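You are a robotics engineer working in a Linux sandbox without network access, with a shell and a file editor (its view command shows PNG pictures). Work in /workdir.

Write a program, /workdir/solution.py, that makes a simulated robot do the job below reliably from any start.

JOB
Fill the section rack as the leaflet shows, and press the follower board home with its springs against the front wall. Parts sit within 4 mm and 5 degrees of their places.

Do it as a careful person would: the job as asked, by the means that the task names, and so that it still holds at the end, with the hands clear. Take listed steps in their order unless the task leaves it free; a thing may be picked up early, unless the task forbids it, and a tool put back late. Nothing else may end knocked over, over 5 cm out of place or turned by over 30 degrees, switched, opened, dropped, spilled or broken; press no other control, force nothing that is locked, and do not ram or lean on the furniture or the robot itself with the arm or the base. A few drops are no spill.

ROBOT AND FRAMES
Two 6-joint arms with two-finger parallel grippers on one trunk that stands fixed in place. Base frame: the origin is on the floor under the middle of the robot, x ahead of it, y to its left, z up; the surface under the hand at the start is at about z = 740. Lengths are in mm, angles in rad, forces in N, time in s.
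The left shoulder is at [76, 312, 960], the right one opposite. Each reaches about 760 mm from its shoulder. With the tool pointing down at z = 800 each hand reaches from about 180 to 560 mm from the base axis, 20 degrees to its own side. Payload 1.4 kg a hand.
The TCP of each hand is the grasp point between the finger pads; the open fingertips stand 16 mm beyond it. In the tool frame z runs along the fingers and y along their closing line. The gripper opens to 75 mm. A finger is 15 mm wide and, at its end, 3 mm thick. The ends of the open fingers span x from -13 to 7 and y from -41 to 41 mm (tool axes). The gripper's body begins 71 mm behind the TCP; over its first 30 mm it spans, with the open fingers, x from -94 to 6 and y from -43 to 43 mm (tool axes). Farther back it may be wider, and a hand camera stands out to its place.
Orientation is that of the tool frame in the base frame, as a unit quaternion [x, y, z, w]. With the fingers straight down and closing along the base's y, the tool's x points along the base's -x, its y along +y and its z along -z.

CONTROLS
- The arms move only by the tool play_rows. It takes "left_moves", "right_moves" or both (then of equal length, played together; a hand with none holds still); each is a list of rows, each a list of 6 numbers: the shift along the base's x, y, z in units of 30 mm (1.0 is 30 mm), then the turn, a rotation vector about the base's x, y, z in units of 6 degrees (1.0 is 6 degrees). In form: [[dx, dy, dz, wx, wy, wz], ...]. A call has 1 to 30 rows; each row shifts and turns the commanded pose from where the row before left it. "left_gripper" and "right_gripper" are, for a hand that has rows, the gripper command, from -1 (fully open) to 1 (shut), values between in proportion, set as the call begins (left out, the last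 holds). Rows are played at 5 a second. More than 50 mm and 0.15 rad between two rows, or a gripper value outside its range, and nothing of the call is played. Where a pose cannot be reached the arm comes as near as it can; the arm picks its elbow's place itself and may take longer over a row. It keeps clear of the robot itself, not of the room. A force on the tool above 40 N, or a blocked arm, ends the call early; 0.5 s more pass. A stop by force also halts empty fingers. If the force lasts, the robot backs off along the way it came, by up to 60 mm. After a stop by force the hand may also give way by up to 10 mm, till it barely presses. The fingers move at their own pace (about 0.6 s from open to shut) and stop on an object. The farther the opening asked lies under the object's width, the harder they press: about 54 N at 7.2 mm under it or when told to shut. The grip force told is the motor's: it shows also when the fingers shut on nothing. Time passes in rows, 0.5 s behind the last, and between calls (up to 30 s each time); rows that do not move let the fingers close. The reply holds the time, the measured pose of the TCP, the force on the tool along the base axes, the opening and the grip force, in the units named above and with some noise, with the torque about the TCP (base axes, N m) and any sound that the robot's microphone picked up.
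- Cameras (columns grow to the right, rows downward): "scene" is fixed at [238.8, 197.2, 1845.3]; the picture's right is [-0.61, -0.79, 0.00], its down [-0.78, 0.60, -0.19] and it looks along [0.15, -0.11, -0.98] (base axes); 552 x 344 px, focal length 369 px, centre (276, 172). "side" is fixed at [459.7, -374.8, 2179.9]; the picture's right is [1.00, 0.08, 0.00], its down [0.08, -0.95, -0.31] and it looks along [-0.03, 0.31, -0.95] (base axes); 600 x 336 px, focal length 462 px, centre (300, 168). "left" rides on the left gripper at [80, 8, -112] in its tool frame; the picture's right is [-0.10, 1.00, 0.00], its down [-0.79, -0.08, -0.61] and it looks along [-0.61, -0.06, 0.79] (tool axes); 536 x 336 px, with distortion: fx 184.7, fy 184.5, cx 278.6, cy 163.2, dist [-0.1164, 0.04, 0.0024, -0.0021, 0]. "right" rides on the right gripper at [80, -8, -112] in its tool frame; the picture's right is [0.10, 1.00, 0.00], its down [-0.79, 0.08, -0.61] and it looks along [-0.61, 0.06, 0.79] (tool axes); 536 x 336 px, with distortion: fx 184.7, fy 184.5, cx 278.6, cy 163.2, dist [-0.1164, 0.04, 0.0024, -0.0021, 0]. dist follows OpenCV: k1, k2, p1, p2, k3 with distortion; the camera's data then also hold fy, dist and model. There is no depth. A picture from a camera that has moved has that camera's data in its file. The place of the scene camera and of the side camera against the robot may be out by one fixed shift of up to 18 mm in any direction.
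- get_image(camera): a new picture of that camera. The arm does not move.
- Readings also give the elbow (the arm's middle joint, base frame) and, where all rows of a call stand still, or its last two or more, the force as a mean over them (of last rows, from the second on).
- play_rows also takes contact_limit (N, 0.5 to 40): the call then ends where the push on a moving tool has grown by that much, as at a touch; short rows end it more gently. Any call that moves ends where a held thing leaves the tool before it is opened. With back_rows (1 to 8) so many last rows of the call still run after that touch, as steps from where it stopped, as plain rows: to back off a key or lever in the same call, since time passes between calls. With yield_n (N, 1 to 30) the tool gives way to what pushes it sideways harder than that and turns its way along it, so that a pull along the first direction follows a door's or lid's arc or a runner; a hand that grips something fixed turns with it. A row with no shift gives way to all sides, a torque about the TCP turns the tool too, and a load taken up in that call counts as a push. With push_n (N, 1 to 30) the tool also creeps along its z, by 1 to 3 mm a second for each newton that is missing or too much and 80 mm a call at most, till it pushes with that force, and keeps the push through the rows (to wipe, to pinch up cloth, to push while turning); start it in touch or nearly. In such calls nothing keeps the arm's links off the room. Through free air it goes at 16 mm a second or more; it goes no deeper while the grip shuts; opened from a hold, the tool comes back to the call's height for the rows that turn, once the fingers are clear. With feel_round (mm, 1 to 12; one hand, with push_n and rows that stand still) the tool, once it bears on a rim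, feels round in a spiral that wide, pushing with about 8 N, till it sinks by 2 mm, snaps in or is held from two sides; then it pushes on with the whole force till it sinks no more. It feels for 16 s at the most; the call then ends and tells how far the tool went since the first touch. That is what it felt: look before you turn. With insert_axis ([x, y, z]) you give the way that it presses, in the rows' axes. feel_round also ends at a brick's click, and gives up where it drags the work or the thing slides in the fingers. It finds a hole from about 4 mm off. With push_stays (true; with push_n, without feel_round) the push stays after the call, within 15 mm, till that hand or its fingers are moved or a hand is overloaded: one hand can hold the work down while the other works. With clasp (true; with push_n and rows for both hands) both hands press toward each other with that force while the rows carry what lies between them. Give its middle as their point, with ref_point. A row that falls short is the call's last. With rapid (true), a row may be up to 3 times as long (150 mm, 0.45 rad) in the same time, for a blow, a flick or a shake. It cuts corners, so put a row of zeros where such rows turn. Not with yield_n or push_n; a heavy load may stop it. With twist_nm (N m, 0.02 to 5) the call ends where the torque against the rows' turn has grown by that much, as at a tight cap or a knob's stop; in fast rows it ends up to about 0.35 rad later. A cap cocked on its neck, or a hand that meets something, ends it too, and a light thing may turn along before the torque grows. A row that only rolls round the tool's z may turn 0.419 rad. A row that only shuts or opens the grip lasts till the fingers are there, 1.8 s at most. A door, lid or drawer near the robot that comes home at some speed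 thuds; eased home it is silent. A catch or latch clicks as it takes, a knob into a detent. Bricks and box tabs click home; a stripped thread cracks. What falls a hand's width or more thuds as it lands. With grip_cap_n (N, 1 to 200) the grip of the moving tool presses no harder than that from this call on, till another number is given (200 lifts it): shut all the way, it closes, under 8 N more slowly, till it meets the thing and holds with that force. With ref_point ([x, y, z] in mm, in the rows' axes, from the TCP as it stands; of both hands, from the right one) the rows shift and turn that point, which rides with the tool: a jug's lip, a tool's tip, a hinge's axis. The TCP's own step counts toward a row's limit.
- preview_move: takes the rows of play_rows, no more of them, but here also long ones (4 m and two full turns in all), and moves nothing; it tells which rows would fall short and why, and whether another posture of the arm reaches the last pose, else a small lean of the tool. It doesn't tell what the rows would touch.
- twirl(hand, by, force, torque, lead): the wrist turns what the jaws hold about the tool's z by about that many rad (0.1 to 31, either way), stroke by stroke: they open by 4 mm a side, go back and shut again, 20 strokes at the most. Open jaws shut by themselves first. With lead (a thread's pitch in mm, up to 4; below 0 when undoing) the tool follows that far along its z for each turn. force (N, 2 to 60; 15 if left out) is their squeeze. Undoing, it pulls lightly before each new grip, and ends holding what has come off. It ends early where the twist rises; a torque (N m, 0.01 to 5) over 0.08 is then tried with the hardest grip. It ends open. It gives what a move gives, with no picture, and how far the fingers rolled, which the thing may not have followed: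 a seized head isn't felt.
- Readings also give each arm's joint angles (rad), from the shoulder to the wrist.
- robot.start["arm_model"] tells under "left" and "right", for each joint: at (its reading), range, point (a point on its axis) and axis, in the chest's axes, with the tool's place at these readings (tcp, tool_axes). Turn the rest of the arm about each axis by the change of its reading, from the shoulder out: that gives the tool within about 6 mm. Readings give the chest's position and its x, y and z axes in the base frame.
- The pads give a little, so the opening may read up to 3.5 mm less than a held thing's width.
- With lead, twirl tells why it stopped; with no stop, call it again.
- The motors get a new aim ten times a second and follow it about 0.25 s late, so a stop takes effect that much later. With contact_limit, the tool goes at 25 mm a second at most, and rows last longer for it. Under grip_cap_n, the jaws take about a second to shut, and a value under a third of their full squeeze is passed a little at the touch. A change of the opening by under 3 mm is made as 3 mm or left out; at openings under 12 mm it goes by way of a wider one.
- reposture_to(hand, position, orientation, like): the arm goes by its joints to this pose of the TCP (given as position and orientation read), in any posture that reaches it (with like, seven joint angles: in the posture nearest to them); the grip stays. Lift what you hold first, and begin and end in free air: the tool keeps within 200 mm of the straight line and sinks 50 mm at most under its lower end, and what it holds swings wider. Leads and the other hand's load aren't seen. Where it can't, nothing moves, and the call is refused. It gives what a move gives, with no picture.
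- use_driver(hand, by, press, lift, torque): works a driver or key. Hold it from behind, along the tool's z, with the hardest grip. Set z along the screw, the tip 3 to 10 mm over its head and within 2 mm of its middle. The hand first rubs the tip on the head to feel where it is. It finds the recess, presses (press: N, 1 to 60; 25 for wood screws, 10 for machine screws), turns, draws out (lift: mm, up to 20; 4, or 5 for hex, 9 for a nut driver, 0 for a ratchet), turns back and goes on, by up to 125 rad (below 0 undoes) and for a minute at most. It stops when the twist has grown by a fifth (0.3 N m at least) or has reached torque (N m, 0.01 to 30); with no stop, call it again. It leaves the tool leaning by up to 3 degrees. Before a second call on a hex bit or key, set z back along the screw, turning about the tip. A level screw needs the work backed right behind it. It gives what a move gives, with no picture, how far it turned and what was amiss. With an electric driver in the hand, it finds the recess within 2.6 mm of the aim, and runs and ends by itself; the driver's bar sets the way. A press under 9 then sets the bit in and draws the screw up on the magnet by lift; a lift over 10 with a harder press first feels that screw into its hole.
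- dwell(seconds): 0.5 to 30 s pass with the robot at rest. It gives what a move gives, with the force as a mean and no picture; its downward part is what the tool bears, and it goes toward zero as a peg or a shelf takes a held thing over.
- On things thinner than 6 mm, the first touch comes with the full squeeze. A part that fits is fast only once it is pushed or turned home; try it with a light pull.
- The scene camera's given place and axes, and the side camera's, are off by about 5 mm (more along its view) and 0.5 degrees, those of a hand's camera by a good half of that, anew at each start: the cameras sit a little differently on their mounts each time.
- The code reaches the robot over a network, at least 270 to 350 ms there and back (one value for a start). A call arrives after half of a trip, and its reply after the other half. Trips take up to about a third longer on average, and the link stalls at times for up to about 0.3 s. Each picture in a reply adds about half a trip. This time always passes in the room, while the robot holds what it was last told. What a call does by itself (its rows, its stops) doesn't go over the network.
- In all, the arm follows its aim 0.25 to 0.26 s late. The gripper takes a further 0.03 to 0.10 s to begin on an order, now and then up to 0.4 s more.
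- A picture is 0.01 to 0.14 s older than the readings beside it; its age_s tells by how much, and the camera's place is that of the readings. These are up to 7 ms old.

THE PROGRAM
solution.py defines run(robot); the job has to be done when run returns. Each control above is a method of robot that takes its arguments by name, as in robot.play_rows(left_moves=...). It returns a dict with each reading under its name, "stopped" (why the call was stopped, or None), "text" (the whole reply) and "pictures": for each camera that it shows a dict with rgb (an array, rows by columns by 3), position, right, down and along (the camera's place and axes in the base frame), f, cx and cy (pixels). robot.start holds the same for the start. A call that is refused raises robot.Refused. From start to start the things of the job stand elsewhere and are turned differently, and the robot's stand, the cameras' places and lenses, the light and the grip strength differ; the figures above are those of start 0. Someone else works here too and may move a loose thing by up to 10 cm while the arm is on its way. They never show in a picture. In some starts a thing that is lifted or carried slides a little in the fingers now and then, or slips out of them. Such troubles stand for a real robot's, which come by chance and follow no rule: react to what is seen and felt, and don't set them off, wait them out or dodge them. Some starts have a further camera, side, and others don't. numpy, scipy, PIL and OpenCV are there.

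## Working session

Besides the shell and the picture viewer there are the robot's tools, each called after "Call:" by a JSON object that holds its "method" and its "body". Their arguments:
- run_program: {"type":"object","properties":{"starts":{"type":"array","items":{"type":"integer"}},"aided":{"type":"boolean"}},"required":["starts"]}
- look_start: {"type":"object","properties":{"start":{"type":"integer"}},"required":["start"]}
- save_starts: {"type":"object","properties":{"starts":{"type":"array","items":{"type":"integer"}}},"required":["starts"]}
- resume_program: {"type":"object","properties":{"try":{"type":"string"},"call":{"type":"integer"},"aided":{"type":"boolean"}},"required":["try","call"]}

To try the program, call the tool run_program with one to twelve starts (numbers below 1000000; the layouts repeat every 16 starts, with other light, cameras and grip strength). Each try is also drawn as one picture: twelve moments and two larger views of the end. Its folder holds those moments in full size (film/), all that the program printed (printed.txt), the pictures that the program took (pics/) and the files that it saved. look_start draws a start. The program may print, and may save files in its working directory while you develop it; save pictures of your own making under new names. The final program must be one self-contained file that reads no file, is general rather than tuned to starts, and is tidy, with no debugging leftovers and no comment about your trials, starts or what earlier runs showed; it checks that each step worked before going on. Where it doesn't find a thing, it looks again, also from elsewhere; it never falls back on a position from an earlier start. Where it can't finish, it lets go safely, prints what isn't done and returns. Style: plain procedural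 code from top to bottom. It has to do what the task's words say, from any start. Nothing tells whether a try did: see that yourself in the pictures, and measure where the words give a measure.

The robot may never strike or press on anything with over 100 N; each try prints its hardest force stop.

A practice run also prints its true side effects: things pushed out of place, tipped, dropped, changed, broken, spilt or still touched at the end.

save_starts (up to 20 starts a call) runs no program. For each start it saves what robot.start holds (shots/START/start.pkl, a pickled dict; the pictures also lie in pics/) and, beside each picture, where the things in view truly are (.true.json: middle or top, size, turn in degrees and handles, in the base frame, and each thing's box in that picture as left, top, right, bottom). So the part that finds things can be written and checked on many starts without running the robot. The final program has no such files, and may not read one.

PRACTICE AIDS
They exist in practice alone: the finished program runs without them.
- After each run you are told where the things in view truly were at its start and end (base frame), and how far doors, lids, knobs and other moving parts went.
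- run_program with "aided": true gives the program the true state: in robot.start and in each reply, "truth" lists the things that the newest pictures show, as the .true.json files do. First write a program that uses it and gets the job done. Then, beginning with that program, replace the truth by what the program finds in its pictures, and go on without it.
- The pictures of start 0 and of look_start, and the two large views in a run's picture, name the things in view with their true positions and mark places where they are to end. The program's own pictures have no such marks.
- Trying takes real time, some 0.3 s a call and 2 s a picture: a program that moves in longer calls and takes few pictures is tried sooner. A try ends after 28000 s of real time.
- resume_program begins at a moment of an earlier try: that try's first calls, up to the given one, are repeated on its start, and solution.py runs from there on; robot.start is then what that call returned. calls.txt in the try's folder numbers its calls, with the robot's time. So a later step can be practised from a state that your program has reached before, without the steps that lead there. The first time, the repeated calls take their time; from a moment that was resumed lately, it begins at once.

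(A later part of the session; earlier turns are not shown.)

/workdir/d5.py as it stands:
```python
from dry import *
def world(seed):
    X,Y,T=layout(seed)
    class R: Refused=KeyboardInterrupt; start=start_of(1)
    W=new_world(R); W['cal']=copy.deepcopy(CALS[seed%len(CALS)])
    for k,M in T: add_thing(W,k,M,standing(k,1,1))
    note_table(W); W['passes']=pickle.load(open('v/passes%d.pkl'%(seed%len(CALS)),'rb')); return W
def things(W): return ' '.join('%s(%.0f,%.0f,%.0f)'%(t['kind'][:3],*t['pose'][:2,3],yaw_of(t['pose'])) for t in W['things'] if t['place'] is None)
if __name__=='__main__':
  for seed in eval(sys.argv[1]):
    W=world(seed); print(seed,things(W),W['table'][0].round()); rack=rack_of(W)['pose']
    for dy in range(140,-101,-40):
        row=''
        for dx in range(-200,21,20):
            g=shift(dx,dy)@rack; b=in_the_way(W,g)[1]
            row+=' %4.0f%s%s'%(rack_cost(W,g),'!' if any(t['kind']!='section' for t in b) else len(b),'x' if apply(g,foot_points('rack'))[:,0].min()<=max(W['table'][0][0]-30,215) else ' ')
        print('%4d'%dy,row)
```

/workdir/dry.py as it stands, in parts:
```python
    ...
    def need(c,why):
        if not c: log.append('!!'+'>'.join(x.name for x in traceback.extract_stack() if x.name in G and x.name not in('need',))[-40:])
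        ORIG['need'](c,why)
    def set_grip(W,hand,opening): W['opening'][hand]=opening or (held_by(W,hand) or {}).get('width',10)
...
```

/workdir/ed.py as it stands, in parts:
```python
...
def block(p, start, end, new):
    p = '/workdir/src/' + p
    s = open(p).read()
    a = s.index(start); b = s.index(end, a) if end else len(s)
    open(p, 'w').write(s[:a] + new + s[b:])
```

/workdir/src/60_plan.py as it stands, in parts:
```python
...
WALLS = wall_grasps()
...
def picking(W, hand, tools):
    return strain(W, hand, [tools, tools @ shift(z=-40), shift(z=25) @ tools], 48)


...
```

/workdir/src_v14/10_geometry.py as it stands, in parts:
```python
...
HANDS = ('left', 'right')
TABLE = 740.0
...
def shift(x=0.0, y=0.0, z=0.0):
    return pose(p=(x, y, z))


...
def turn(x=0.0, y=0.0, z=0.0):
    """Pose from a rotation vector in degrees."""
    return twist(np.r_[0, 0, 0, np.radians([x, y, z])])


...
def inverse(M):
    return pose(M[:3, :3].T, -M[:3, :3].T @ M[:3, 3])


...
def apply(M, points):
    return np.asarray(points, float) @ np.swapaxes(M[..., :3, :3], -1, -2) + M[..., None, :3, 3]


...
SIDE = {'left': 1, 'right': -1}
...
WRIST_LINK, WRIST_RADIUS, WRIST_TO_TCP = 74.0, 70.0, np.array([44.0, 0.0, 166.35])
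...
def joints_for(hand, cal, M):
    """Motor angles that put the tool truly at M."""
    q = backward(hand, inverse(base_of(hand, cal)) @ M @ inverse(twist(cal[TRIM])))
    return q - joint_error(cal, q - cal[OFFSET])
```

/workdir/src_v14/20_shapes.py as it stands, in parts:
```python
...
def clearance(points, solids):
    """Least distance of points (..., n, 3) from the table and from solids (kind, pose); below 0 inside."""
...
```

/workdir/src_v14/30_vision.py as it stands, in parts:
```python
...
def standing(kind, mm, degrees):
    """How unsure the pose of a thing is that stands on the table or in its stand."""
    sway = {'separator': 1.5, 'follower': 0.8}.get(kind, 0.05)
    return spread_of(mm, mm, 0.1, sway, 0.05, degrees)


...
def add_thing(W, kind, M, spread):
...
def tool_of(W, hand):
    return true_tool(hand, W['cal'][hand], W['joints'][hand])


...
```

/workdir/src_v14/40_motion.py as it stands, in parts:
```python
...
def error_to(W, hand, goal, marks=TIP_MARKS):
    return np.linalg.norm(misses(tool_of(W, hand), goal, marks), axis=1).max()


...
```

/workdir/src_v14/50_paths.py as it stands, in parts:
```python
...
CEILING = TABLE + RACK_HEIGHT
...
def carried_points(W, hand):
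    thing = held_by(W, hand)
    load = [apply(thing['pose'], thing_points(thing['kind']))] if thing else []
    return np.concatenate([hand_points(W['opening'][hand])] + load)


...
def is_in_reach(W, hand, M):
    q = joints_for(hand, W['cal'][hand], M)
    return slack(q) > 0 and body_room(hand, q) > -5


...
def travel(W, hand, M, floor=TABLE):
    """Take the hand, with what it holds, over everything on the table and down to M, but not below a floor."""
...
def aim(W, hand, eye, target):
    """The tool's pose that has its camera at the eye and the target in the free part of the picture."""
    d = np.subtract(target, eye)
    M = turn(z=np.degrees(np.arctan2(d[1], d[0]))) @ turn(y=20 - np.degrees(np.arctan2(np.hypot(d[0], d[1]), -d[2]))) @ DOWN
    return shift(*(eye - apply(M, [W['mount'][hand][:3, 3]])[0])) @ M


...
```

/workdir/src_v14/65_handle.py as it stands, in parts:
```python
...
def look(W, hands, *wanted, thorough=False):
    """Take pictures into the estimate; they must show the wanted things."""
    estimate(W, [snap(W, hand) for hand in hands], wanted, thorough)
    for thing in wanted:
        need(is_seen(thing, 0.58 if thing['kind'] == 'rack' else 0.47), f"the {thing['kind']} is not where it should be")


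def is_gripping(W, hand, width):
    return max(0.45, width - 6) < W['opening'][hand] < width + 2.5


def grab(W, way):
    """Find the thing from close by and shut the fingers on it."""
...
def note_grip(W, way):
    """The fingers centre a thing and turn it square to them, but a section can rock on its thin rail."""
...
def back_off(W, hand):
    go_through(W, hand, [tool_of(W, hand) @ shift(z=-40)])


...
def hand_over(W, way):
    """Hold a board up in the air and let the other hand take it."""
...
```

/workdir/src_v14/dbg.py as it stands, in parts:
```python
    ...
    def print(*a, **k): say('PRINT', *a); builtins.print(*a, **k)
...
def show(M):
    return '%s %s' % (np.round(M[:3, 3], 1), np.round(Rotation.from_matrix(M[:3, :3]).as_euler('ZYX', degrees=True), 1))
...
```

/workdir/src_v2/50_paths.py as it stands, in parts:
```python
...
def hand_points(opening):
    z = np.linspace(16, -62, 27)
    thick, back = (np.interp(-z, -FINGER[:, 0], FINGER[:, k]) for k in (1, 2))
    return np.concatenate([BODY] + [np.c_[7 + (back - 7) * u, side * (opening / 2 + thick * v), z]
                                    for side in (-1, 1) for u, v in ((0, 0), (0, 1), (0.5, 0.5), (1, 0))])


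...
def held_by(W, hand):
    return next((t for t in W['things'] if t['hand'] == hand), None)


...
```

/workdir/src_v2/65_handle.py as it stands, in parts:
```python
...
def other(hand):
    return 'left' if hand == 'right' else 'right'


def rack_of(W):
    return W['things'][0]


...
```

View /workdir/v/a.png

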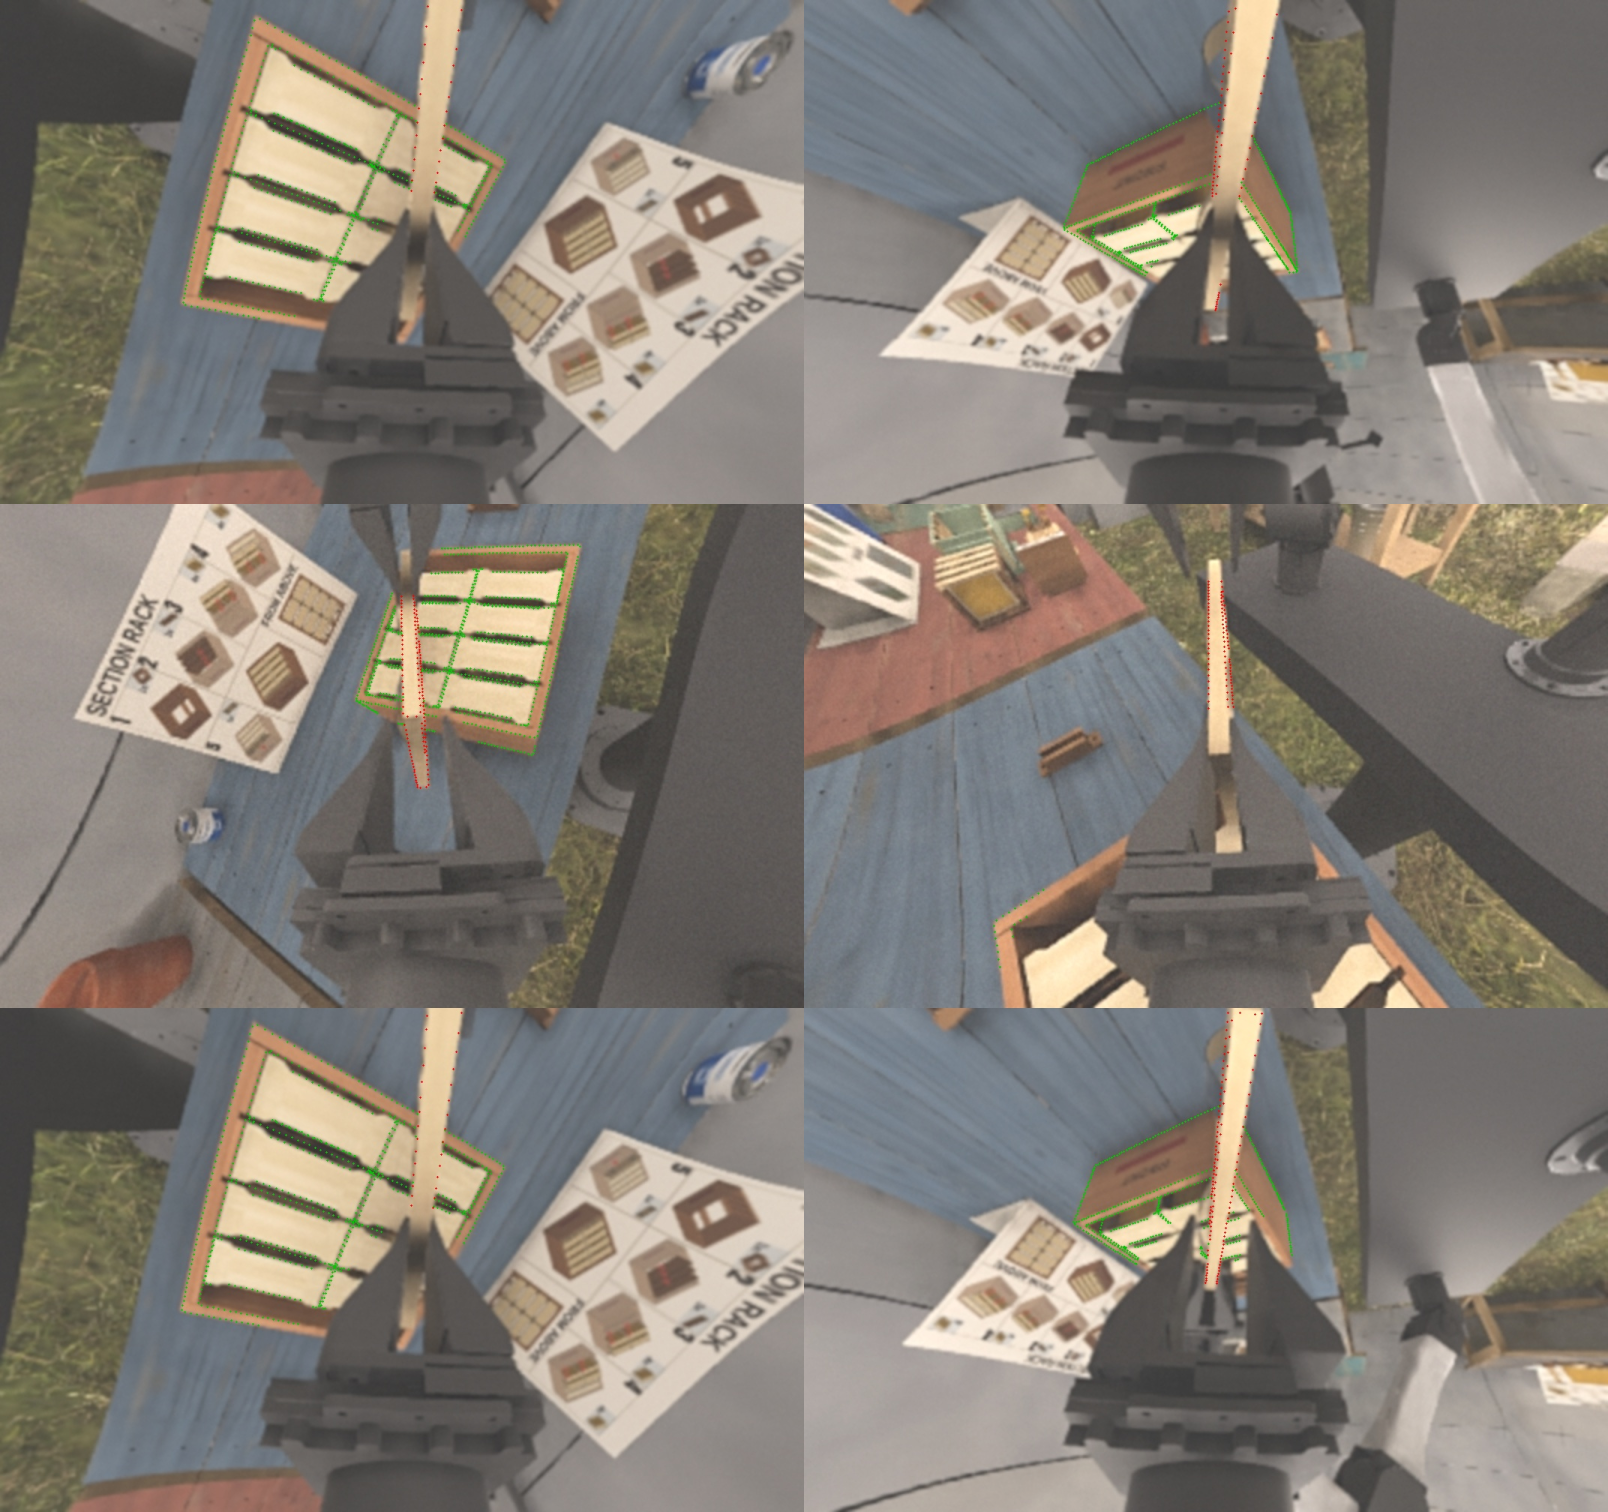

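```bash
cd /workdir; python3 - <<'E'
from ed import *
block('50_paths.py','def park',None,'''def parking(W, hand, aside=380):
    return aim(W, hand, (220, aside * SIDE[hand], 1100), (420, (aside + 20) * SIDE[hand], 800))


def park(W, hand):
    travel(W, hand, parking(W, hand), CEILING + 32)


def watch(W, hand, busy):
    """Take the idle hand to where its camera shows the rack from the side, or further out, clear of the other hand's poses."""
    if held_by(W, hand):
        return park(W, hand)
    middle = apply(rack_of(W)['pose'], [(0, 0, 130)])[0]
    room = cKDTree(apply(np.array(busy), carried_points(W, other(hand))).reshape(-1, 3))
    goals = [aim(W, hand, (max(middle[0] - 200, 190), middle[1] + aside * SIDE[hand], 1060), middle)
             for aside in (220, 260, 300, 350, 400, 460)] + [parking(W, hand, aside) for aside in (380, 470, 560)]
    goal = max((M for M in goals if is_in_reach(W, hand, M)), key=lambda M: min(90, room.query(apply(M, hand_points(75)))[0].min()))
    if error_to(W, hand, goal) > 20:
        travel(W, hand, goal, CEILING + 32)
        set_grip(W, hand, 75)
''')
block('65_handle.py','def hand_over','def nodded','''def hand_over(W, way):
    """Hold the follower up in the air and let the other hand take it."""
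    taker, thing = way['hand'], way['thing']
    giver = other(taker)
    park(W, taker)
    travel(W, giver, way['goal'] @ inverse(thing['pose']))
    watch(W, taker, [tool_of(W, giver)])
    look(W, HANDS, thing, thorough=True)
    grab(W, way)
    note_grip(W, way)
    set_grip(W, giver, way['width'] + 18)
    back_off(W, giver)
    park(W, giver)
    need(is_gripping(W, taker, way['width']), 'the follower has slipped out')


''')
E
cat > d11.py <<'E'
from d5 import *
W=world(104); W['things']=W['things'][:1]; rack_of(W)['pose']=shift(415,124,TABLE)@turn(z=-99); t=add_thing(W,'section',shift(680,335,TABLE)@turn(z=-49),standing('section',1,1))
c=WALLS['costs']+picking(W,'left',t['pose']@WALLS['poses'])
for g,x in zip(WALLS['poses'],c):
    M=t['pose']@g; q=joints_for('left',W['cal']['left'],M)
    print(show(M),round(x,1),np.degrees(q).round(),clearance(apply(M,[-WRIST_TO_TCP]),[]).round(),clearance(apply(M,hand_points(21)),[]).round())
for h in HANDS:
  for a in (380,470,560): print(is_in_reach(W,h,parking(W,h,a)),np.degrees(joints_for(h,W['cal'][h],parking(W,h,a))).round(),parking(W,h,a)[:3,3].round(),apply(parking(W,h,a),hand_points(75))[:,2].min())
E
python3 d11.py
```

```text
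[626.8 358.3 802.7] [-139.   48. -180.] 3.0 [  0.  50.  84.   4. 118.  31.] 207.0 39.0
[733.2 311.7 802.7] [ 41.  48. 180.] inf [  -6.   87.  -57.  119.   63. -155.] 207.0 39.0
[626.  357.6 801.4] [-139.   54. -180.] 3.0 [  2.  49.  90.  -7. 121.  28.] 195.0 24.0
[734.  312.4 801.4] [ 41.  54. 180.] inf [  -6.   88.  -57.  124.   61. -158.] 195.0 24.0
[625.3 357.  800. ] [-139.   60. -180.] 3.2 [  3.  49.  96. -19. 125.  26.] 181.0 9.0
[734.7 313.  800. ] [ 41.  60. 180.] inf [  -7.   90.  -57.  129.   60. -161.] 181.0 9.0
[624.7 356.5 798.5] [-139.   66. -180.] 3.6 [  4.  50. 101. -31. 128.  22.] 166.0 -5.0
[735.3 313.5 798.5] [ 41.  66. 180.] inf [  -8.   91.  -57.  134.   58. -165.] 166.0 -5.0
[624.3 356.1 796.9] [-139.   72. -180.] 4.2 [  5.  52. 104. -44. 131.  18.] 150.0 -19.0
[735.7 313.9 796.9] [ 41.  72. 180.] inf [  -8.   93.  -57.  140.   57. -169.] 150.0 -19.0
[628.6 359.9 804.9] [ 41. -36. 180.] inf [   4.   50.   89.   11.  113. -141.] 174.0 50.0
[731.4 310.1 804.9] [-139.  -36. -180.] inf [ -7.  89. -57. 106.  69.  28.] 174.0 50.0
[627.7 359.1 803.9] [ 41. -42. 180.] inf [   5.   51.   94.    0.  117. -143.] 158.0 47.0
[732.3 310.9 803.9] [-139.  -42. -180.] inf [ -8.  90. -57. 110.  67.  26.] 158.0 47.0
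[626.8 358.3 802.7] [ 41. -48. 180.] inf [   6.   52.   98.  -10.  121. -145.] 141.0 34.0
[733.2 311.7 802.7] [-139.  -48. -180.] inf [ -8.  91. -57. 115.  65.  23.] 141.0 34.0
[626.  357.6 801.4] [ 41. -54. 180.] inf [   6.   54.  101.  -21.  125. -147.] 124.0 22.0
[734.  312.4 801.4] [-139.  -54. -180.] inf [ -9.  93. -57. 119.  63.  21.] 124.0 22.0
[625.3 357.  800. ] [ 41. -60. 180.] inf [   7.   57.  103.  -32.  129. -151.] 105.0 10.0
[734.7 313.  800. ] [-139.  -60. -180.] inf [ -9.  95. -57. 124.  61.  18.] 105.0 10.0
[624.7 356.5 798.5] [ 41. -66. 180.] inf [   7.   61.  104.  -44.  132. -155.] 86.0 -2.0
[735.3 313.5 798.5] [-139.  -66. -180.] inf [ -9.  96. -57. 129.  59.  14.] 86.0 -2.0
[624.3 356.1 796.9] [ 41. -72. 180.] inf [   8.   65.  103.  -55.  134. -160.] 67.0 -13.0
[735.7 313.9 796.9] [-139.  -72.  180.] inf [ -9.  98. -57. 134.  58.  11.] 67.0 -13.0
[695.7 279.  802.7] [-139.   48. -180.] 4.9 [  8.  71.  40.  30. 123.  38.] 207.0 39.0
[664.3 391.  802.7] [ 41.  48. 180.] inf [ -13.   87.  -57.  121.   68. -160.] 207.0 39.0
[694.9 278.4 801.4] [-139.   54. -180.] 3.0 [ 10.  67.  53.  16. 127.  36.] 195.0 24.0
[665.1 391.6 801.4] [ 41.  54. 180.] inf [ -13.   88.  -57.  126.   67. -163.] 195.0 24.0
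[694.2 277.8 800. ] [-139.   60. -180.] 3.2 [ 11.  65.  62.   3. 131.  33.] 181.0 9.0
[665.8 392.2 800. ] [ 41.  60. 180.] inf [ -14.   90.  -57.  131.   65. -166.] 181.0 9.0
[693.6 277.3 798.5] [-139.   66. -180.] 3.6 [ 12.  64.  69.  -9. 135.  29.] 166.0 -5.0
[666.4 392.7 798.5] [ 41.  66. 180.] inf [ -14.   91.  -57.  136.   64. -168.] 166.0 -5.0
[693.1 276.9 796.9] [-139.   72. -180.] 4.2 [ 13.  65.  74. -23. 138.  23.] 150.0 -19.0
[666.9 393.1 796.9] [ 41.  72. 180.] inf [ -15.   93.  -57.  141.   64. -171.] 150.0 -19.0
[697.5 280.7 804.9] [ 41. -36. 180.] inf [  11.   70.   49.   35.  116. -133.] 174.0 50.0
[662.5 389.3 804.9] [-139.  -36. -180.] inf [-14.  89. -57. 108.  73.  22.] 174.0 50.0
[696.6 279.8 803.9] [ 41. -42. 180.] inf [  12.   68.   57.   24.  121. -135.] 158.0 47.0
[663.4 390.2 803.9] [-139.  -42. -180.] inf [-15.  90. -57. 112.  71.  20.] 158.0 47.0
[695.7 279.  802.7] [ 41. -48. 180.] inf [  13.   68.   63.   14.  126. -137.] 141.0 34.0
[664.3 391.  802.7] [-139.  -48. -180.] inf [-15.  92. -57. 116.  69.  18.] 141.0 34.0
[694.9 278.4 801.4] [ 41. -54. 180.] inf [  14.   68.   68.    3.  130. -139.] 124.0 22.0
[665.1 391.6 801.4] [-139.  -54. -180.] inf [-15.  93. -57. 121.  68.  16.] 124.0 22.0
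[694.2 277.8 800. ] [ 41. -60. 180.] inf [  15.   70.   71.   -8.  134. -143.] 105.0 10.0
[665.8 392.2 800. ] [-139.  -60. -180.] inf [-16.  95. -57. 126.  67.  13.] 105.0 10.0
[693.6 277.3 798.5] [ 41. -66. 180.] inf [  15.   72.   73.  -19.  138. -148.] 86.0 -2.0
[666.4 392.7 798.5] [-139.  -66. -180.] inf [-16.  97. -57. 130.  65.  11.] 86.0 -2.0
[693.1 276.9 796.9] [ 41. -72. 180.] inf [  15.   75.   74.  -31.  141. -154.] 67.0 -13.0
[666.9 393.1 796.9] [-139.  -72.  180.] inf [-16.  99. -57. 135.  64.   8.] 67.0 -13.0
True [-18.  -3.  99.  68.  86. -12.] [ 325.  383. 1012.] 994.634371412222
True [-33.   6.  90.  69.  82. -27.] [ 325.  473. 1012.] 994.634371412222
True [-45.  20.  73.  74.  80. -39.] [ 325.  563. 1012.] 994.634371412222
True [-16.  -1.  97.  72.  89. -12.] [ 324. -382. 1011.] 993.4418984576807
True [-32.   8.  88.  74.  85. -27.] [ 324. -472. 1011.] 993.4418984576807
True [-43.  21.  71.  79.  83. -38.] [ 324. -562. 1011.] 993.4418984576807
```

```bash
cd /workdir; ls; ls src; wc -l src/* solution_v14.py; cmp solution.py solution_v14.py && echo same
```

```text
__pycache__
aik.py
ba1.py
ba2.py
ba3.py
ba4.py
ba5.pkl
ba5.py
build.sh
chk.py
core.py
d1.py
d10.py
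d11.py
d2.py
d3.py
d4.py
d5.py
d6.py
d7.py
d8.py
d9.py
dry.py
drysum.py
e60.py
e61.py
e62.py
e63.py
e64.py
e65.py
e66.py
e70.py
e71.py
e72.py
e73.py
e74.py
e80.py
e81.py
e82.py
e83.py
e84.py
ed.py
ex
ex.py
final.sh
fit5.pkl
kin.py
lib0.py
mont.py
odd
odd2
pics
plan_draw.py
retr.py
runs
shots
solution.py
solution_base052.py
solution_v13.py
solution_v14.py
src
src_old
src_v10
src_v11
src_v12
src_v13
src_v14
src_v2
src_v3
src_v4
src_v5
src_v6
src_v7
src_v8
src_v9
start0
summ.py
t1.py
t10.py
t11.py
t12.py
t13.py
t14.py
t15.py
t16.py
t17.py
t18.py
t19.py
t2.py
t20.py
t21.py
t22.py
t3.py
t30.py
t31.py
t32.py
t33.py
t34.py
t35.py
t36.py
t37.py
t38.py
t39.py
t4.py
t40.py
t41.py
t42.py
t43.py
t44.py
t45.py
t46.py
t5.py
t50.py
t51.py
t52.py
t53.py
t54.py
t55.py
t56.py
t57.py
t58.py
t59.py
t6.py
t60.py
t61.py
t62.py
t63.py
t64.pkl
t64.py
t65.py
t66.py
t67.py
t68.py
t69.py
t7.py
t70.py
t71.py
t72.py
t73.py
t74.py
t75.py
t76.py
t77.py
t78.py
t79.py
t8.py
t80.py
t81.py
t82.py
t83.py
t84.py
t85.py
t86.py
t87.py
t9.py
t90.py
t91.py
t92.py
t93.py
v
vis0.py
10_geometry.py
20_shapes.py
30_vision.py
35_search.py
40_motion.py
50_paths.py
60_plan.py
65_handle.py
70_insert.py
80_job.py
dbg.py
   187 src/10_geometry.py
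   157 src/20_shapes.py
   323 src/30_vision.py
   305 src/35_search.py
   147 src/40_motion.py
   103 src/50_paths.py
   384 src/60_plan.py
   197 src/65_handle.py
   203 src/70_insert.py
   217 src/80_job.py
   153 src/dbg.py
  2198 solution_v14.py
  4574 total
same
```

```bash
cd /workdir; cat src/60_plan.py
```

```text
# ---------------------------------------------------------------- places and grasps

SEAT = {'section': RACK_FLOOR, 'separator': 16.0, 'follower': RACK_FLOOR}
SEPARATOR_TOP = SEAT['separator'] + HEIGHT['separator']
ROWS = (SLOTS[0] + 25.7, SLOTS[1] + 25.7, SLOTS[2] + 25.7, SLOTS[2] - 25.4)
COLUMNS = (-54.3, 54.3)
# The leaflet's order; the places of one step may be filled in any order.
STEPS = ([('separator', [shift(0, y, SEAT['separator'])]) for y in SLOTS]
         + [('section', [shift(x, y, SEAT['section']) for x in COLUMNS]) for y in ROWS]
         + [('follower', [shift(0, -97.5, SEAT['follower'])])])
TIP = {'section': 5.0, 'separator': 4.0, 'follower': 2.5}


def pinch(x, y, z, heading, lean, tilt=0, depth=0):
    """The tool in a thing's frame, with its fingertips so deep past a point. It leans about its closing line."""
    return shift(x, y, z) @ turn(z=heading) @ turn(x=tilt) @ turn(y=lean) @ DOWN @ shift(z=depth - 16)


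def grasp_set(width, grasps):
    poses, costs = zip(*grasps)
    return {'width': width, 'poses': np.array(poses), 'costs': np.array(costs, float)}


def top_grasps(kind, width, depth, aside, tilts, span):
    """Grasps across a part's top edge that keep the fingers within a span of its middle."""
    grasps = []
    for heading, lean, tilt, along in product((0, 180), range(-35, 36, 5), tilts, (0, -0.5, 0.5, -1, 1)):
        M = pinch(along * aside, 0, HEIGHT[kind] - 1.5, heading, lean, tilt, depth + width / 2 * abs(np.sin(np.radians(tilt))))
        points = apply(M, hand_points(width))
        if np.abs(points[points[:, 2] < HEIGHT[kind] + 3, 0]).max() < span:
            grasps.append((M, (lean / 25) ** 2 + (tilt / 9) ** 2 + 0.7 * along ** 2))
    return grasp_set(width, grasps)


def wall_grasps():
    """Grasps on a side wall of a section, slanting down into either face, with the inner finger clear of rails and comb."""
    grasps, lying = [], shift(z=TABLE)
    for x, s, lean in product((-52.5, 52.5), (1, -1), range(36, 73, 6)):
        M = pinch(x, -13, 52, 90 * s, -lean * s)
        if clearance(apply(lying @ LIES['lying section'][0] @ M, hand_points(21)), [('lying section', lying)]) > 3:
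            grasps += [(turn(z=face) @ M, 3 + ((lean - 50) / 20) ** 2) for face in (0, 180)]
    return grasp_set(3.0, grasps)


# The frames of a fallen section in which a rail is its top.
LIES = {'leaning section': [np.eye(4)],
        'lying section': [turn(z=angle) @ shift(0, -54, 24) @ turn(x=-90) for angle in (0, 180)],
        'tipped section': [turn(z=angle) @ shift(-54, 0, 54) @ turn(y=90) for angle in (0, 180)]}
TOPS = {'section': top_grasps('section', 2 * NOTCH, 17, 15, (0, -5, 5, -10, 10, -18, 18), 29),
        'separator': top_grasps('separator', 2.0, 20, 50, (0,), 110),
        'follower': top_grasps('follower', 10.0, 12, 25, (0,), 55),
        'tipped section': top_grasps('tipped section', 48.0, 10, 15, (0, -10, 10), 40),
        'lying section': grasp_set(3.0, [(turn(z=side) @ pinch(52.5, 0, rim - 1.5, heading, lean, 0, 14), (lean / 25) ** 2)
                                         for side, rim in zip((0, 90, 180, 270), (48, 24 + NOTCH) * 2)
                                         for heading, lean in product((90, -90), range(-30, 31, 15))])}
TOPS['leaning section'] = TOPS['section']
# In the rack there is room for the fingertips only.
NIPS = dict(TOPS, section=top_grasps('section', 2 * NOTCH, 8, 15, (0, -5, 5, -10, 10), 29))
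WALLS = wall_grasps()
SHOULDERS = grasp_set(48.0, [(turn(z=end) @ pinch(52.5, 0, 95, 90 - 90 * s, lean * s, 0, 12), 2 + ((lean - 45) / 20) ** 2)
                             for end, s, lean in product((0, 180), (1, -1), range(25, 66, 10))])
# Held by a corner, beyond its springs, the follower has room for the other hand.
TOPS['follower'] = grasp_set(10.0, list(zip(TOPS['follower']['poses'], TOPS['follower']['costs']))
                             + [(turn(z=end) @ pinch(82, 0, 96, 90 - 90 * s, lean * s), lean / 25)
                                for end, s, lean in product((0, 180), (1, -1), (45, 55, 70))])
# The poses in the air at which it may change hands.
MEETINGS = np.array([shift(x, y, CEILING + 15 + 2 * abs(pitch)) @ turn(z=yaw) @ turn(y=pitch) @ turn(x=roll)
                     for x, y, yaw, pitch, roll in product((280, 350, 420), range(-150, 151, 75), range(0, 360, 15),
                                                           (0, -20, 20), (0, -20, 20))])
# The middles of the rack's rims, each with its y toward the inside.
RIM_FRAMES = [turn(z=side) @ shift(0, -out, RACK_HEIGHT) for side, out in ((0, 119.5), (90, 115), (180, 119.5), (270, 115))]
RIMS = grasp_set(11.5, [(rim @ pinch(0, 0, 0, heading, lean, 0, 18), (lean / 20) ** 2)
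                        for rim, heading, lean in product(RIM_FRAMES, (0, 180), (0, -15, 15))])
PUSHES = grasp_set(75.0, [(pinch(0, -14, 0, heading, lean, 0, 15), (lean / 20) ** 2)
                          for heading, lean in product((90, -90), (0, -10, 10))])


def posed(kind, place, x, y, height, tip_x=0.0, tip_y=0.0):
    """A pose beside a place in the rack, tipped about the rack's axes, with its lowest corner at a height."""
    M = turn(x=tip_x) @ turn(y=tip_y)
    low = apply(M, foot_points(kind))[:, 2].min()
    return shift(place[0, 3] + x, place[1, 3] + y, height - low) @ M @ pose(place[:3, :3])


def neighbours(W, place):
    return [t for t in placed(W) if t['place'][1, 3] == place[1, 3] and t['place'][0, 3] != place[0, 3]]


def low_end(W, hand, place):
    """The sign of the rack's x at the end that goes in first: the one at a neighbour, or at a side wall, or the nearer one."""
    x = -place[0, 3] if neighbours(W, place) else place[0, 3]
    return np.sign(x or apply(inverse(rack_of(W)['pose']), [shoulder(hand)])[0, 0])


def arrival(W, hand, kind, place):
    return posed(kind, place, 0, 0, RACK_HEIGHT + 20, 0, TIP[kind] * low_end(W, hand, place))


def open_places(W, places):
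    return [M for M in places if not any(np.allclose(M[:3, 3], t['place'][:3, 3]) for t in placed(W))]


# ---------------------------------------------------------------- choosing what to do
# A way is a thing, a hand, a grasp and a goal, with a cost that grows as the arm loses its sureness.

def strain(W, hand, tools, bent):
    """The cost of being near a joint's end or the body, or of an elbow bent by less than so many degrees, at the worst pose."""
    q = joints_for(hand, W['cal'][hand], np.array(tools))
    spare, elbow, room = np.degrees(slack(q).min(0)), np.degrees(q[..., 2].min(0)), body_room(hand, q).min(0)
    cost = 0.6 * np.maximum(0, 9 - spare) + (np.maximum(0, bent - elbow) / 8) ** 2 + 0.2 * np.maximum(0, 20 - room)
    return np.where((spare > 2.5) & (room > 2), cost, np.inf)


def picking(W, hand, tools):
    return strain(W, hand, [tools, tools @ shift(z=-40), shift(z=25) @ tools], 48)


def placing(W, rack, hand, kind, place, grasps):
    poses = [place, arrival(W, hand, kind, place), posed(kind, place, 0, 0, SEPARATOR_TOP)]
    poses += [posed(kind, place, 0, 0, SEPARATOR_TOP, 8)] * (kind == 'section')
    return np.where(np.abs(grasps[..., 0, 3]) > 85, np.inf, strain(W, hand, [rack @ M @ grasps for M in poses], 62))


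def meeting(W, hand, hold):
    """What it costs a hand to have the follower in a hold at each pose in the air, with the wrist on its own side."""
    tools = MEETINGS @ hold
    aside = SIDE[hand] * (apply(tools, [-WRIST_TO_TCP])[:, 0, 1] - MEETINGS[:, 1, 3])
    is_clear = (aside > 20) & (apply(tools, CORNERS)[..., 2].min(1) > CEILING + 15)
    return np.where(is_clear, picking(W, hand, tools) + 3 * (1 - MEETINGS[:, 2, 2]), np.inf)


def passes(W, giver, holds):
    """From each of a giver's holds on the follower to each grasp of the other hand: the cost, and the pose in the air."""
    grasps, points, costs, spots = TOPS['follower']['poses'], hand_points(28), [], []
    taking = np.array([meeting(W, other(giver), grasp) for grasp in grasps])
    for hold in holds:
        room = cKDTree(apply(hold, points)).query(apply(grasps, points), distance_upper_bound=120)[0].min(1)
        both = meeting(W, giver, hold) + taking
        costs.append(np.where(room > 30, 3 + (60 / (room + 1)) ** 2 + both.min(1), np.inf))
        spots.append(MEETINGS[both.argmin(1)])
    return np.array(costs), spots


def onward(W, rack, kind, place):
    """For each hand and top grasp, what it costs to bring a part to a place. The follower may change hands three times."""
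    grasps = TOPS[kind]
    costs = puts = {hand: placing(W, rack, hand, kind, place, grasps['poses']) for hand in HANDS}
    if kind == 'follower':
        if 'passes' not in W:
            table = passes(W, 'left', grasps['poses'])[0]
            W['passes'] = {'left': table, 'right': table.T}
        for _ in range(3):
            costs = {hand: np.minimum(puts[hand], (W['passes'][hand] + grasps['costs'] + costs[other(hand)]).min(1))
                     for hand in HANDS}
    return {hand: grasps['costs'] + costs[hand] for hand in HANDS}


def spins(kind, places):
    return [place @ turn(z=angle) for place in places for angle in ((0,) if kind == 'follower' else (0, 180))]


def solids_but(W, thing):
    return [(t['kind'], t['pose']) for t in W['things'] if t is not thing and not t['hand']]


def best_of(costs, count):
    return [k for k in np.argsort(costs)[:count] if np.isfinite(costs[k])]


def has_room(W, way, M):
    """Whether the open hand and the wrist can come down to the grasp on the thing at M, and leave it again."""
    at, solids = M @ way['grasp'], solids_but(W, way['thing'])
    tools = np.array([at, at @ shift(z=-20), at @ shift(z=-40), shift(z=30) @ at @ shift(z=-40)])
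    return (clearance(apply(tools, [-WRIST_TO_TCP]), solids).min() > WRIST_RADIUS
            and clearance(apply(tools, hand_points(way['width'] + way['spare'])), solids).min() > way['spare'] / 3 - 4)


def ways_with(thing, hand, grasps, costs, count, spare=18, **more):
    """The cheapest ways to take a thing with one of a set of grasps, the fingers opened so much wider than it."""
    return [dict(more, cost=costs[k], thing=thing, hand=hand, grasp=grasps['poses'][k], width=grasps['width'], spare=spare)
            for k in best_of(costs, count)]


def cheapest(ways):
    return sorted(ways, key=lambda way: way['cost'])


def picks(W, thing):
    """Ways to take a loose part that have room."""
    kind, ways = thing['kind'], []
    sets = [TOPS[kind]] * int(thing['pose'][2, 2] > 0.75)
    if kind == 'section':
        sets.append(SHOULDERS if abs(thing['pose'][2, 0]) > 0.7 else WALLS)
    for hand, grasps in product(free_hands(W), sets):
        costs = grasps['costs'] + picking(W, hand, thing['pose'] @ grasps['poses'])
        roomy = ways_with(thing, hand, grasps, costs, 24) + ways_with(thing, hand, grasps, costs + 3, 24, 10)
        ways += list(islice((way for way in roomy if has_room(W, way, thing['pose'])), 8))
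    return ways


def release_height(W, thing, place, grasp, opening, tip=0):
    """The lowest height in the rack at which the fingers have room to let go of a part, or None."""
    heights = np.arange(place[2, 3], 36)
    tools = np.array([rack_of(W)['pose'] @ posed(thing['kind'], place, 0, 0, height, tip) @ grasp for height in heights])
    fits = clearance(apply(tools, hand_points(opening)), solids_but(W, thing)) > 1
    return heights[fits.argmax()] if fits.any() else None


def ways_in(W, rack, kind, places, count):
    """The cheapest ways to bring a loose part of a kind to one of the places."""
    things, grasps, ways = loose(W, kind), TOPS[kind], []
    taking = [(thing, hand, picking(W, hand, thing['pose'] @ grasps['poses'])) for thing, hand in product(things, HANDS)]
    for place in spins(kind, places):
        costs = onward(W, rack, kind, place)
        for thing, hand, pick in taking:
            ways += ways_with(thing, hand, grasps, pick + costs[hand], count, goal=place)
    return cheapest(ways)


def best_way_in(W, kind, places):
    for way in ways_in(W, rack_of(W)['pose'], kind, places, 12):
        if has_room(W, way, way['thing']['pose']) and (
                kind != 'section' or release_height(W, way['thing'], way['goal'], way['grasp'], way['width'] + 4)):
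            return way
    return None


def best_place(W, thing, places):
    """The (cost, place) that suits the hold on a thing best."""
    rack, kind, hold = rack_of(W)['pose'], thing['kind'], inverse(thing['pose'])
    return min(((placing(W, rack, thing['hand'], kind, M, hold), M) for M in spins(kind, places)), key=lambda pair: pair[0])


def easiest_hold(W, rack, kind, places, hands=HANDS):
    """The (cost, hand, grasp) that suits one of the places best, wherever the part may come from."""
    grasps = TOPS[kind]
    holds = [(grasps['costs'] + placing(W, rack, hand, kind, place, grasps['poses']), hand)
             for hand, place in product(hands, places)]
    costs, hand = min(holds, key=lambda hold: hold[0].min())
    return costs.min(), hand, grasps['poses'][costs.argmin()]


def free_spots(W, thing, keep_out):
    """Poses on the known part of the table where a thing stands well clear of everything else, and the toll to get there."""
    (low, high), M = W['table'], thing['home'] if thing['hand'] else thing['pose']
    spots = np.array([shift(*p) for p in grid(low[0], high[0], low[1], high[1], TABLE, TABLE)])
    spots = (spots[:, None] @ about(2, np.radians(yaw_of(M) + np.arange(0, 360, 15)))).reshape(-1, 4, 4)
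    feet = apply(spots, foot_points(thing['kind']))
    borne = apply(spots, foot_points(thing['kind']) * [0.6, 0.6, 1])[..., :2]
    free = ((borne > low) & (borne < high)).all((1, 2))
    for solid in solids_but(W, thing) + W['stands'] + keep_out:
        free[free] = gap(feet[free], *solid) > 18
    spots = spots[free]
    return spots, np.linalg.norm(spots[:, :3, 3] - M[:3, 3], axis=1) / 150 + (3 - (spots * M)[:, :3, :3].sum((1, 2))) / 2


def best_move(W, things, keep_out, next_hold=None):
    """The cheapest way to stand one of the things on a free spot, from which a hand can take it with a next grasp."""
    ways = []
    for thing in things:
        spots, toll = free_spots(W, thing, keep_out)
        if next_hold:
            toll = toll + 2 * picking(W, next_hold[0], spots @ next_hold[1])
        spots, toll = spots[best_of(toll, 5000)], toll[best_of(toll, 5000)]
        for way in picks(W, thing):
            costs = way['cost'] + toll + picking(W, way['hand'], spots @ way['grasp'])
            ways += [dict(way, cost=costs[n], goal=spots[n]) for n in best_of(costs, 500)]
    for way in cheapest(ways):
        if all(has_room(W, dict(way, grasp=grasp, spare=18), way['goal']) for grasp in [way['grasp'], *(next_hold or ())[1:]]):
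            return way
    return None


def best_spot(W, thing):
    """A free spot for a held section, not the same one each time, or None."""
    spots, toll = free_spots(W, thing, [])
    way = {'thing': thing, 'grasp': inverse(thing['pose']), 'width': thing['width'], 'spare': 18}
    costs = toll + picking(W, thing['hand'], spots @ way['grasp']) + W['random'].uniform(0, 1, len(spots))
    return next((spots[n] for n in best_of(costs, 500) if has_room(W, way, spots[n])), None)


def best_righting(W, things):
    """The cheapest way to stand a fallen one of the things up, or else to lay it where a slanting hand can do so."""
    ways, fallen = [], [thing for thing in things if thing['kind'] in LIES]
    for thing, lie in [(thing, lie) for thing in fallen for lie in LIES[thing['kind']]]:
        trial = fork(W)
        section = trial['things'][W['things'].index(thing)]
        section.update(kind='section', pose=thing['pose'] @ lie)
        way = best_move(trial, [section], [])
        ways += [dict(way, thing=thing, lie=lie)] if way else []
    for thing, hand in product([] if ways else fallen, HANDS):
        slanting = LIES[thing['kind']][0] @ (SHOULDERS if thing['kind'] == 'tipped section' else WALLS)['poses']
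        way = best_move(W, [thing], [], (hand, slanting[np.abs(slanting[:, 2, 2] + 0.7).argmin()]))
        ways += [way] if way else []
    return min(ways, key=lambda way: way['cost'], default=None)


def best_takeover(W, thing, place):
    """The cheapest way for the other hand to take over the follower, or None if it is better placed as it is held."""
    hand = other(thing['hand'])
    (costs,), (spots,) = passes(W, thing['hand'], [inverse(thing['pose'])])
    costs = costs + onward(W, rack_of(W)['pose'], 'follower', place)[hand]
    if costs.min() >= best_place(W, thing, [place])[0]:
        return None
    return ways_with(thing, hand, TOPS['follower'], costs, 1, goal=spots[costs.argmin()])[0]


def best_regrasp(W, thing):
    """The cheapest way to take a part in the rack by its top again. Little play for the fingertips counts against it."""
    grasps, ways = NIPS[thing['kind']], []
    for hand, spare in product(HANDS, (3.5, 6, 10)):
        costs = grasps['costs'] + sum(picking(W, hand, M @ grasps['poses'])
                                      for M in (thing['pose'], rack_of(W)['pose'] @ thing['place']))
        points = hand_points(grasps['width'] + spare)
        tips = apply(thing['pose'] @ grasps['poses'], points[points[:, 2] > 10])
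        play = np.clip(clearance(tips, solids_but(W, thing)), 0.1, spare / 2)
        ways += ways_with(thing, hand, grasps, costs + 10 / play + W['random'].uniform(0, 1, len(costs)), 20, spare)
    return next((way for way in cheapest(ways) if has_room(W, way, thing['pose'])), None)


def in_the_way(W, goal):
    """The ground that the rack sweeps on its way to a goal, and the loose things that it would hit or shut in."""
    swept, trial, blockers = [('rack', M) for M in between(rack_of(W)['pose'], goal, 20)], fork(W), []
    rack_of(trial)['pose'] = goal
    for thing, copy in zip(loose(W), loose(trial)):
        gaps = [gap(apply(thing['pose'], foot_points(thing['kind'])), *solid) for solid in swept]
        if min(gaps) < 7 or (gaps[-1] < 40 and not any(way['cost'] < 8 for way in picks(trial, copy)) and picks(W, thing)):
            blockers.append(thing)
    return swept, blockers


def rack_cost(W, rack):
    """What it costs to fill the open places with the rack at a pose."""
    costs = []
    for kind, places in STEPS:
        for place in open_places(W, places) if loose(W, kind) else []:
            left, right = (min(easiest_hold(W, rack, kind, [place], [hand])[0], 20) for hand in HANDS)
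            if kind == 'section':
                costs.append(0.9 * min(left, right) + 0.1 * max(left, right))
            else:
                ways = ways_in(W, rack, kind, [place], 1)
                costs.append(ways[0]['cost'] if ways else min(left, right) + 30)
    return max(costs, default=0) + 0.1 * sum(costs)


def best_rack_move(W):
    """The way to drag the rack that pays best, or None if it may stay. Sections may be in that way."""
    rack, grasps = rack_of(W), RIMS
    best, least = None, rack_cost(W, rack['pose']) - 1
    for dx, dy in sorted(product(range(40, -201, -20), range(-140, 141, 20)), key=np.linalg.norm):
        goal = shift(dx, dy) @ rack['pose']
        # it stays well on the table, and leaves room in front of the robot
        overhang = W['table'][0][0] + HALF['rack'][1] - goal[0, 3]
        cost = np.hypot(dx, dy) / 35 + max(0, overhang - 30) / 15
        if cost < least and overhang < 60 and goal[0, 3] > 345 and apply(goal, foot_points('rack'))[:, 0].min() > 195:
            cost += rack_cost(W, goal)
            blockers = in_the_way(W, goal)[1] if cost < least else []
            cost += sum(1.5 if t['kind'] == 'section' else np.inf for t in blockers)
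            if cost < least:
                best, least = goal, cost
    ways = []
    for hand in free_hands(W) if best is not None else []:
        costs = grasps['costs'] + sum(picking(W, hand, M @ grasps['poses']) for M in (rack['pose'], best))
        # a pull from the front keeps the rack straight
        costs += (rack['pose'] @ grasps['poses'])[:, 0, 3] / 50
        ways += ways_with(rack, hand, grasps, costs, 10, goal=best)
    return next((way for way in cheapest(ways) if has_room(W, way, rack['pose'])), None)


def best_push(W, home):
    """The way to push the rack toward its home, square to one of its nearer walls, or None. Sideways comes first."""
    rack, ways = rack_of(W), []
    for rim, hand, share in product(RIM_FRAMES, HANDS, (1, 0.75, 0.5)):
        inward = (rack['pose'] @ rim)[:, 1]
        distance = share * (home - rack['pose'])[:, 3] @ inward
        goal, grasps = shift(*inward[:3] * distance) @ rack['pose'], dict(PUSHES, poses=rim @ PUSHES['poses'])
        room = min(gap(apply(goal, foot_points('rack')), *stand) for stand in W['stands'])
        if distance > 25 and inward[0] > -0.5 and room > 10:
            costs = grasps['costs'] + sum(picking(W, hand, M @ grasps['poses']) for M in (rack['pose'], goal))
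            costs += 10 * abs(inward[0]) - 20 * share
            ways += ways_with(rack, hand, grasps, costs, 1, goal=goal, clear=shift(*rim[:3, 1] * -10))
    return min(ways, key=lambda way: way['cost'], default=None)
```

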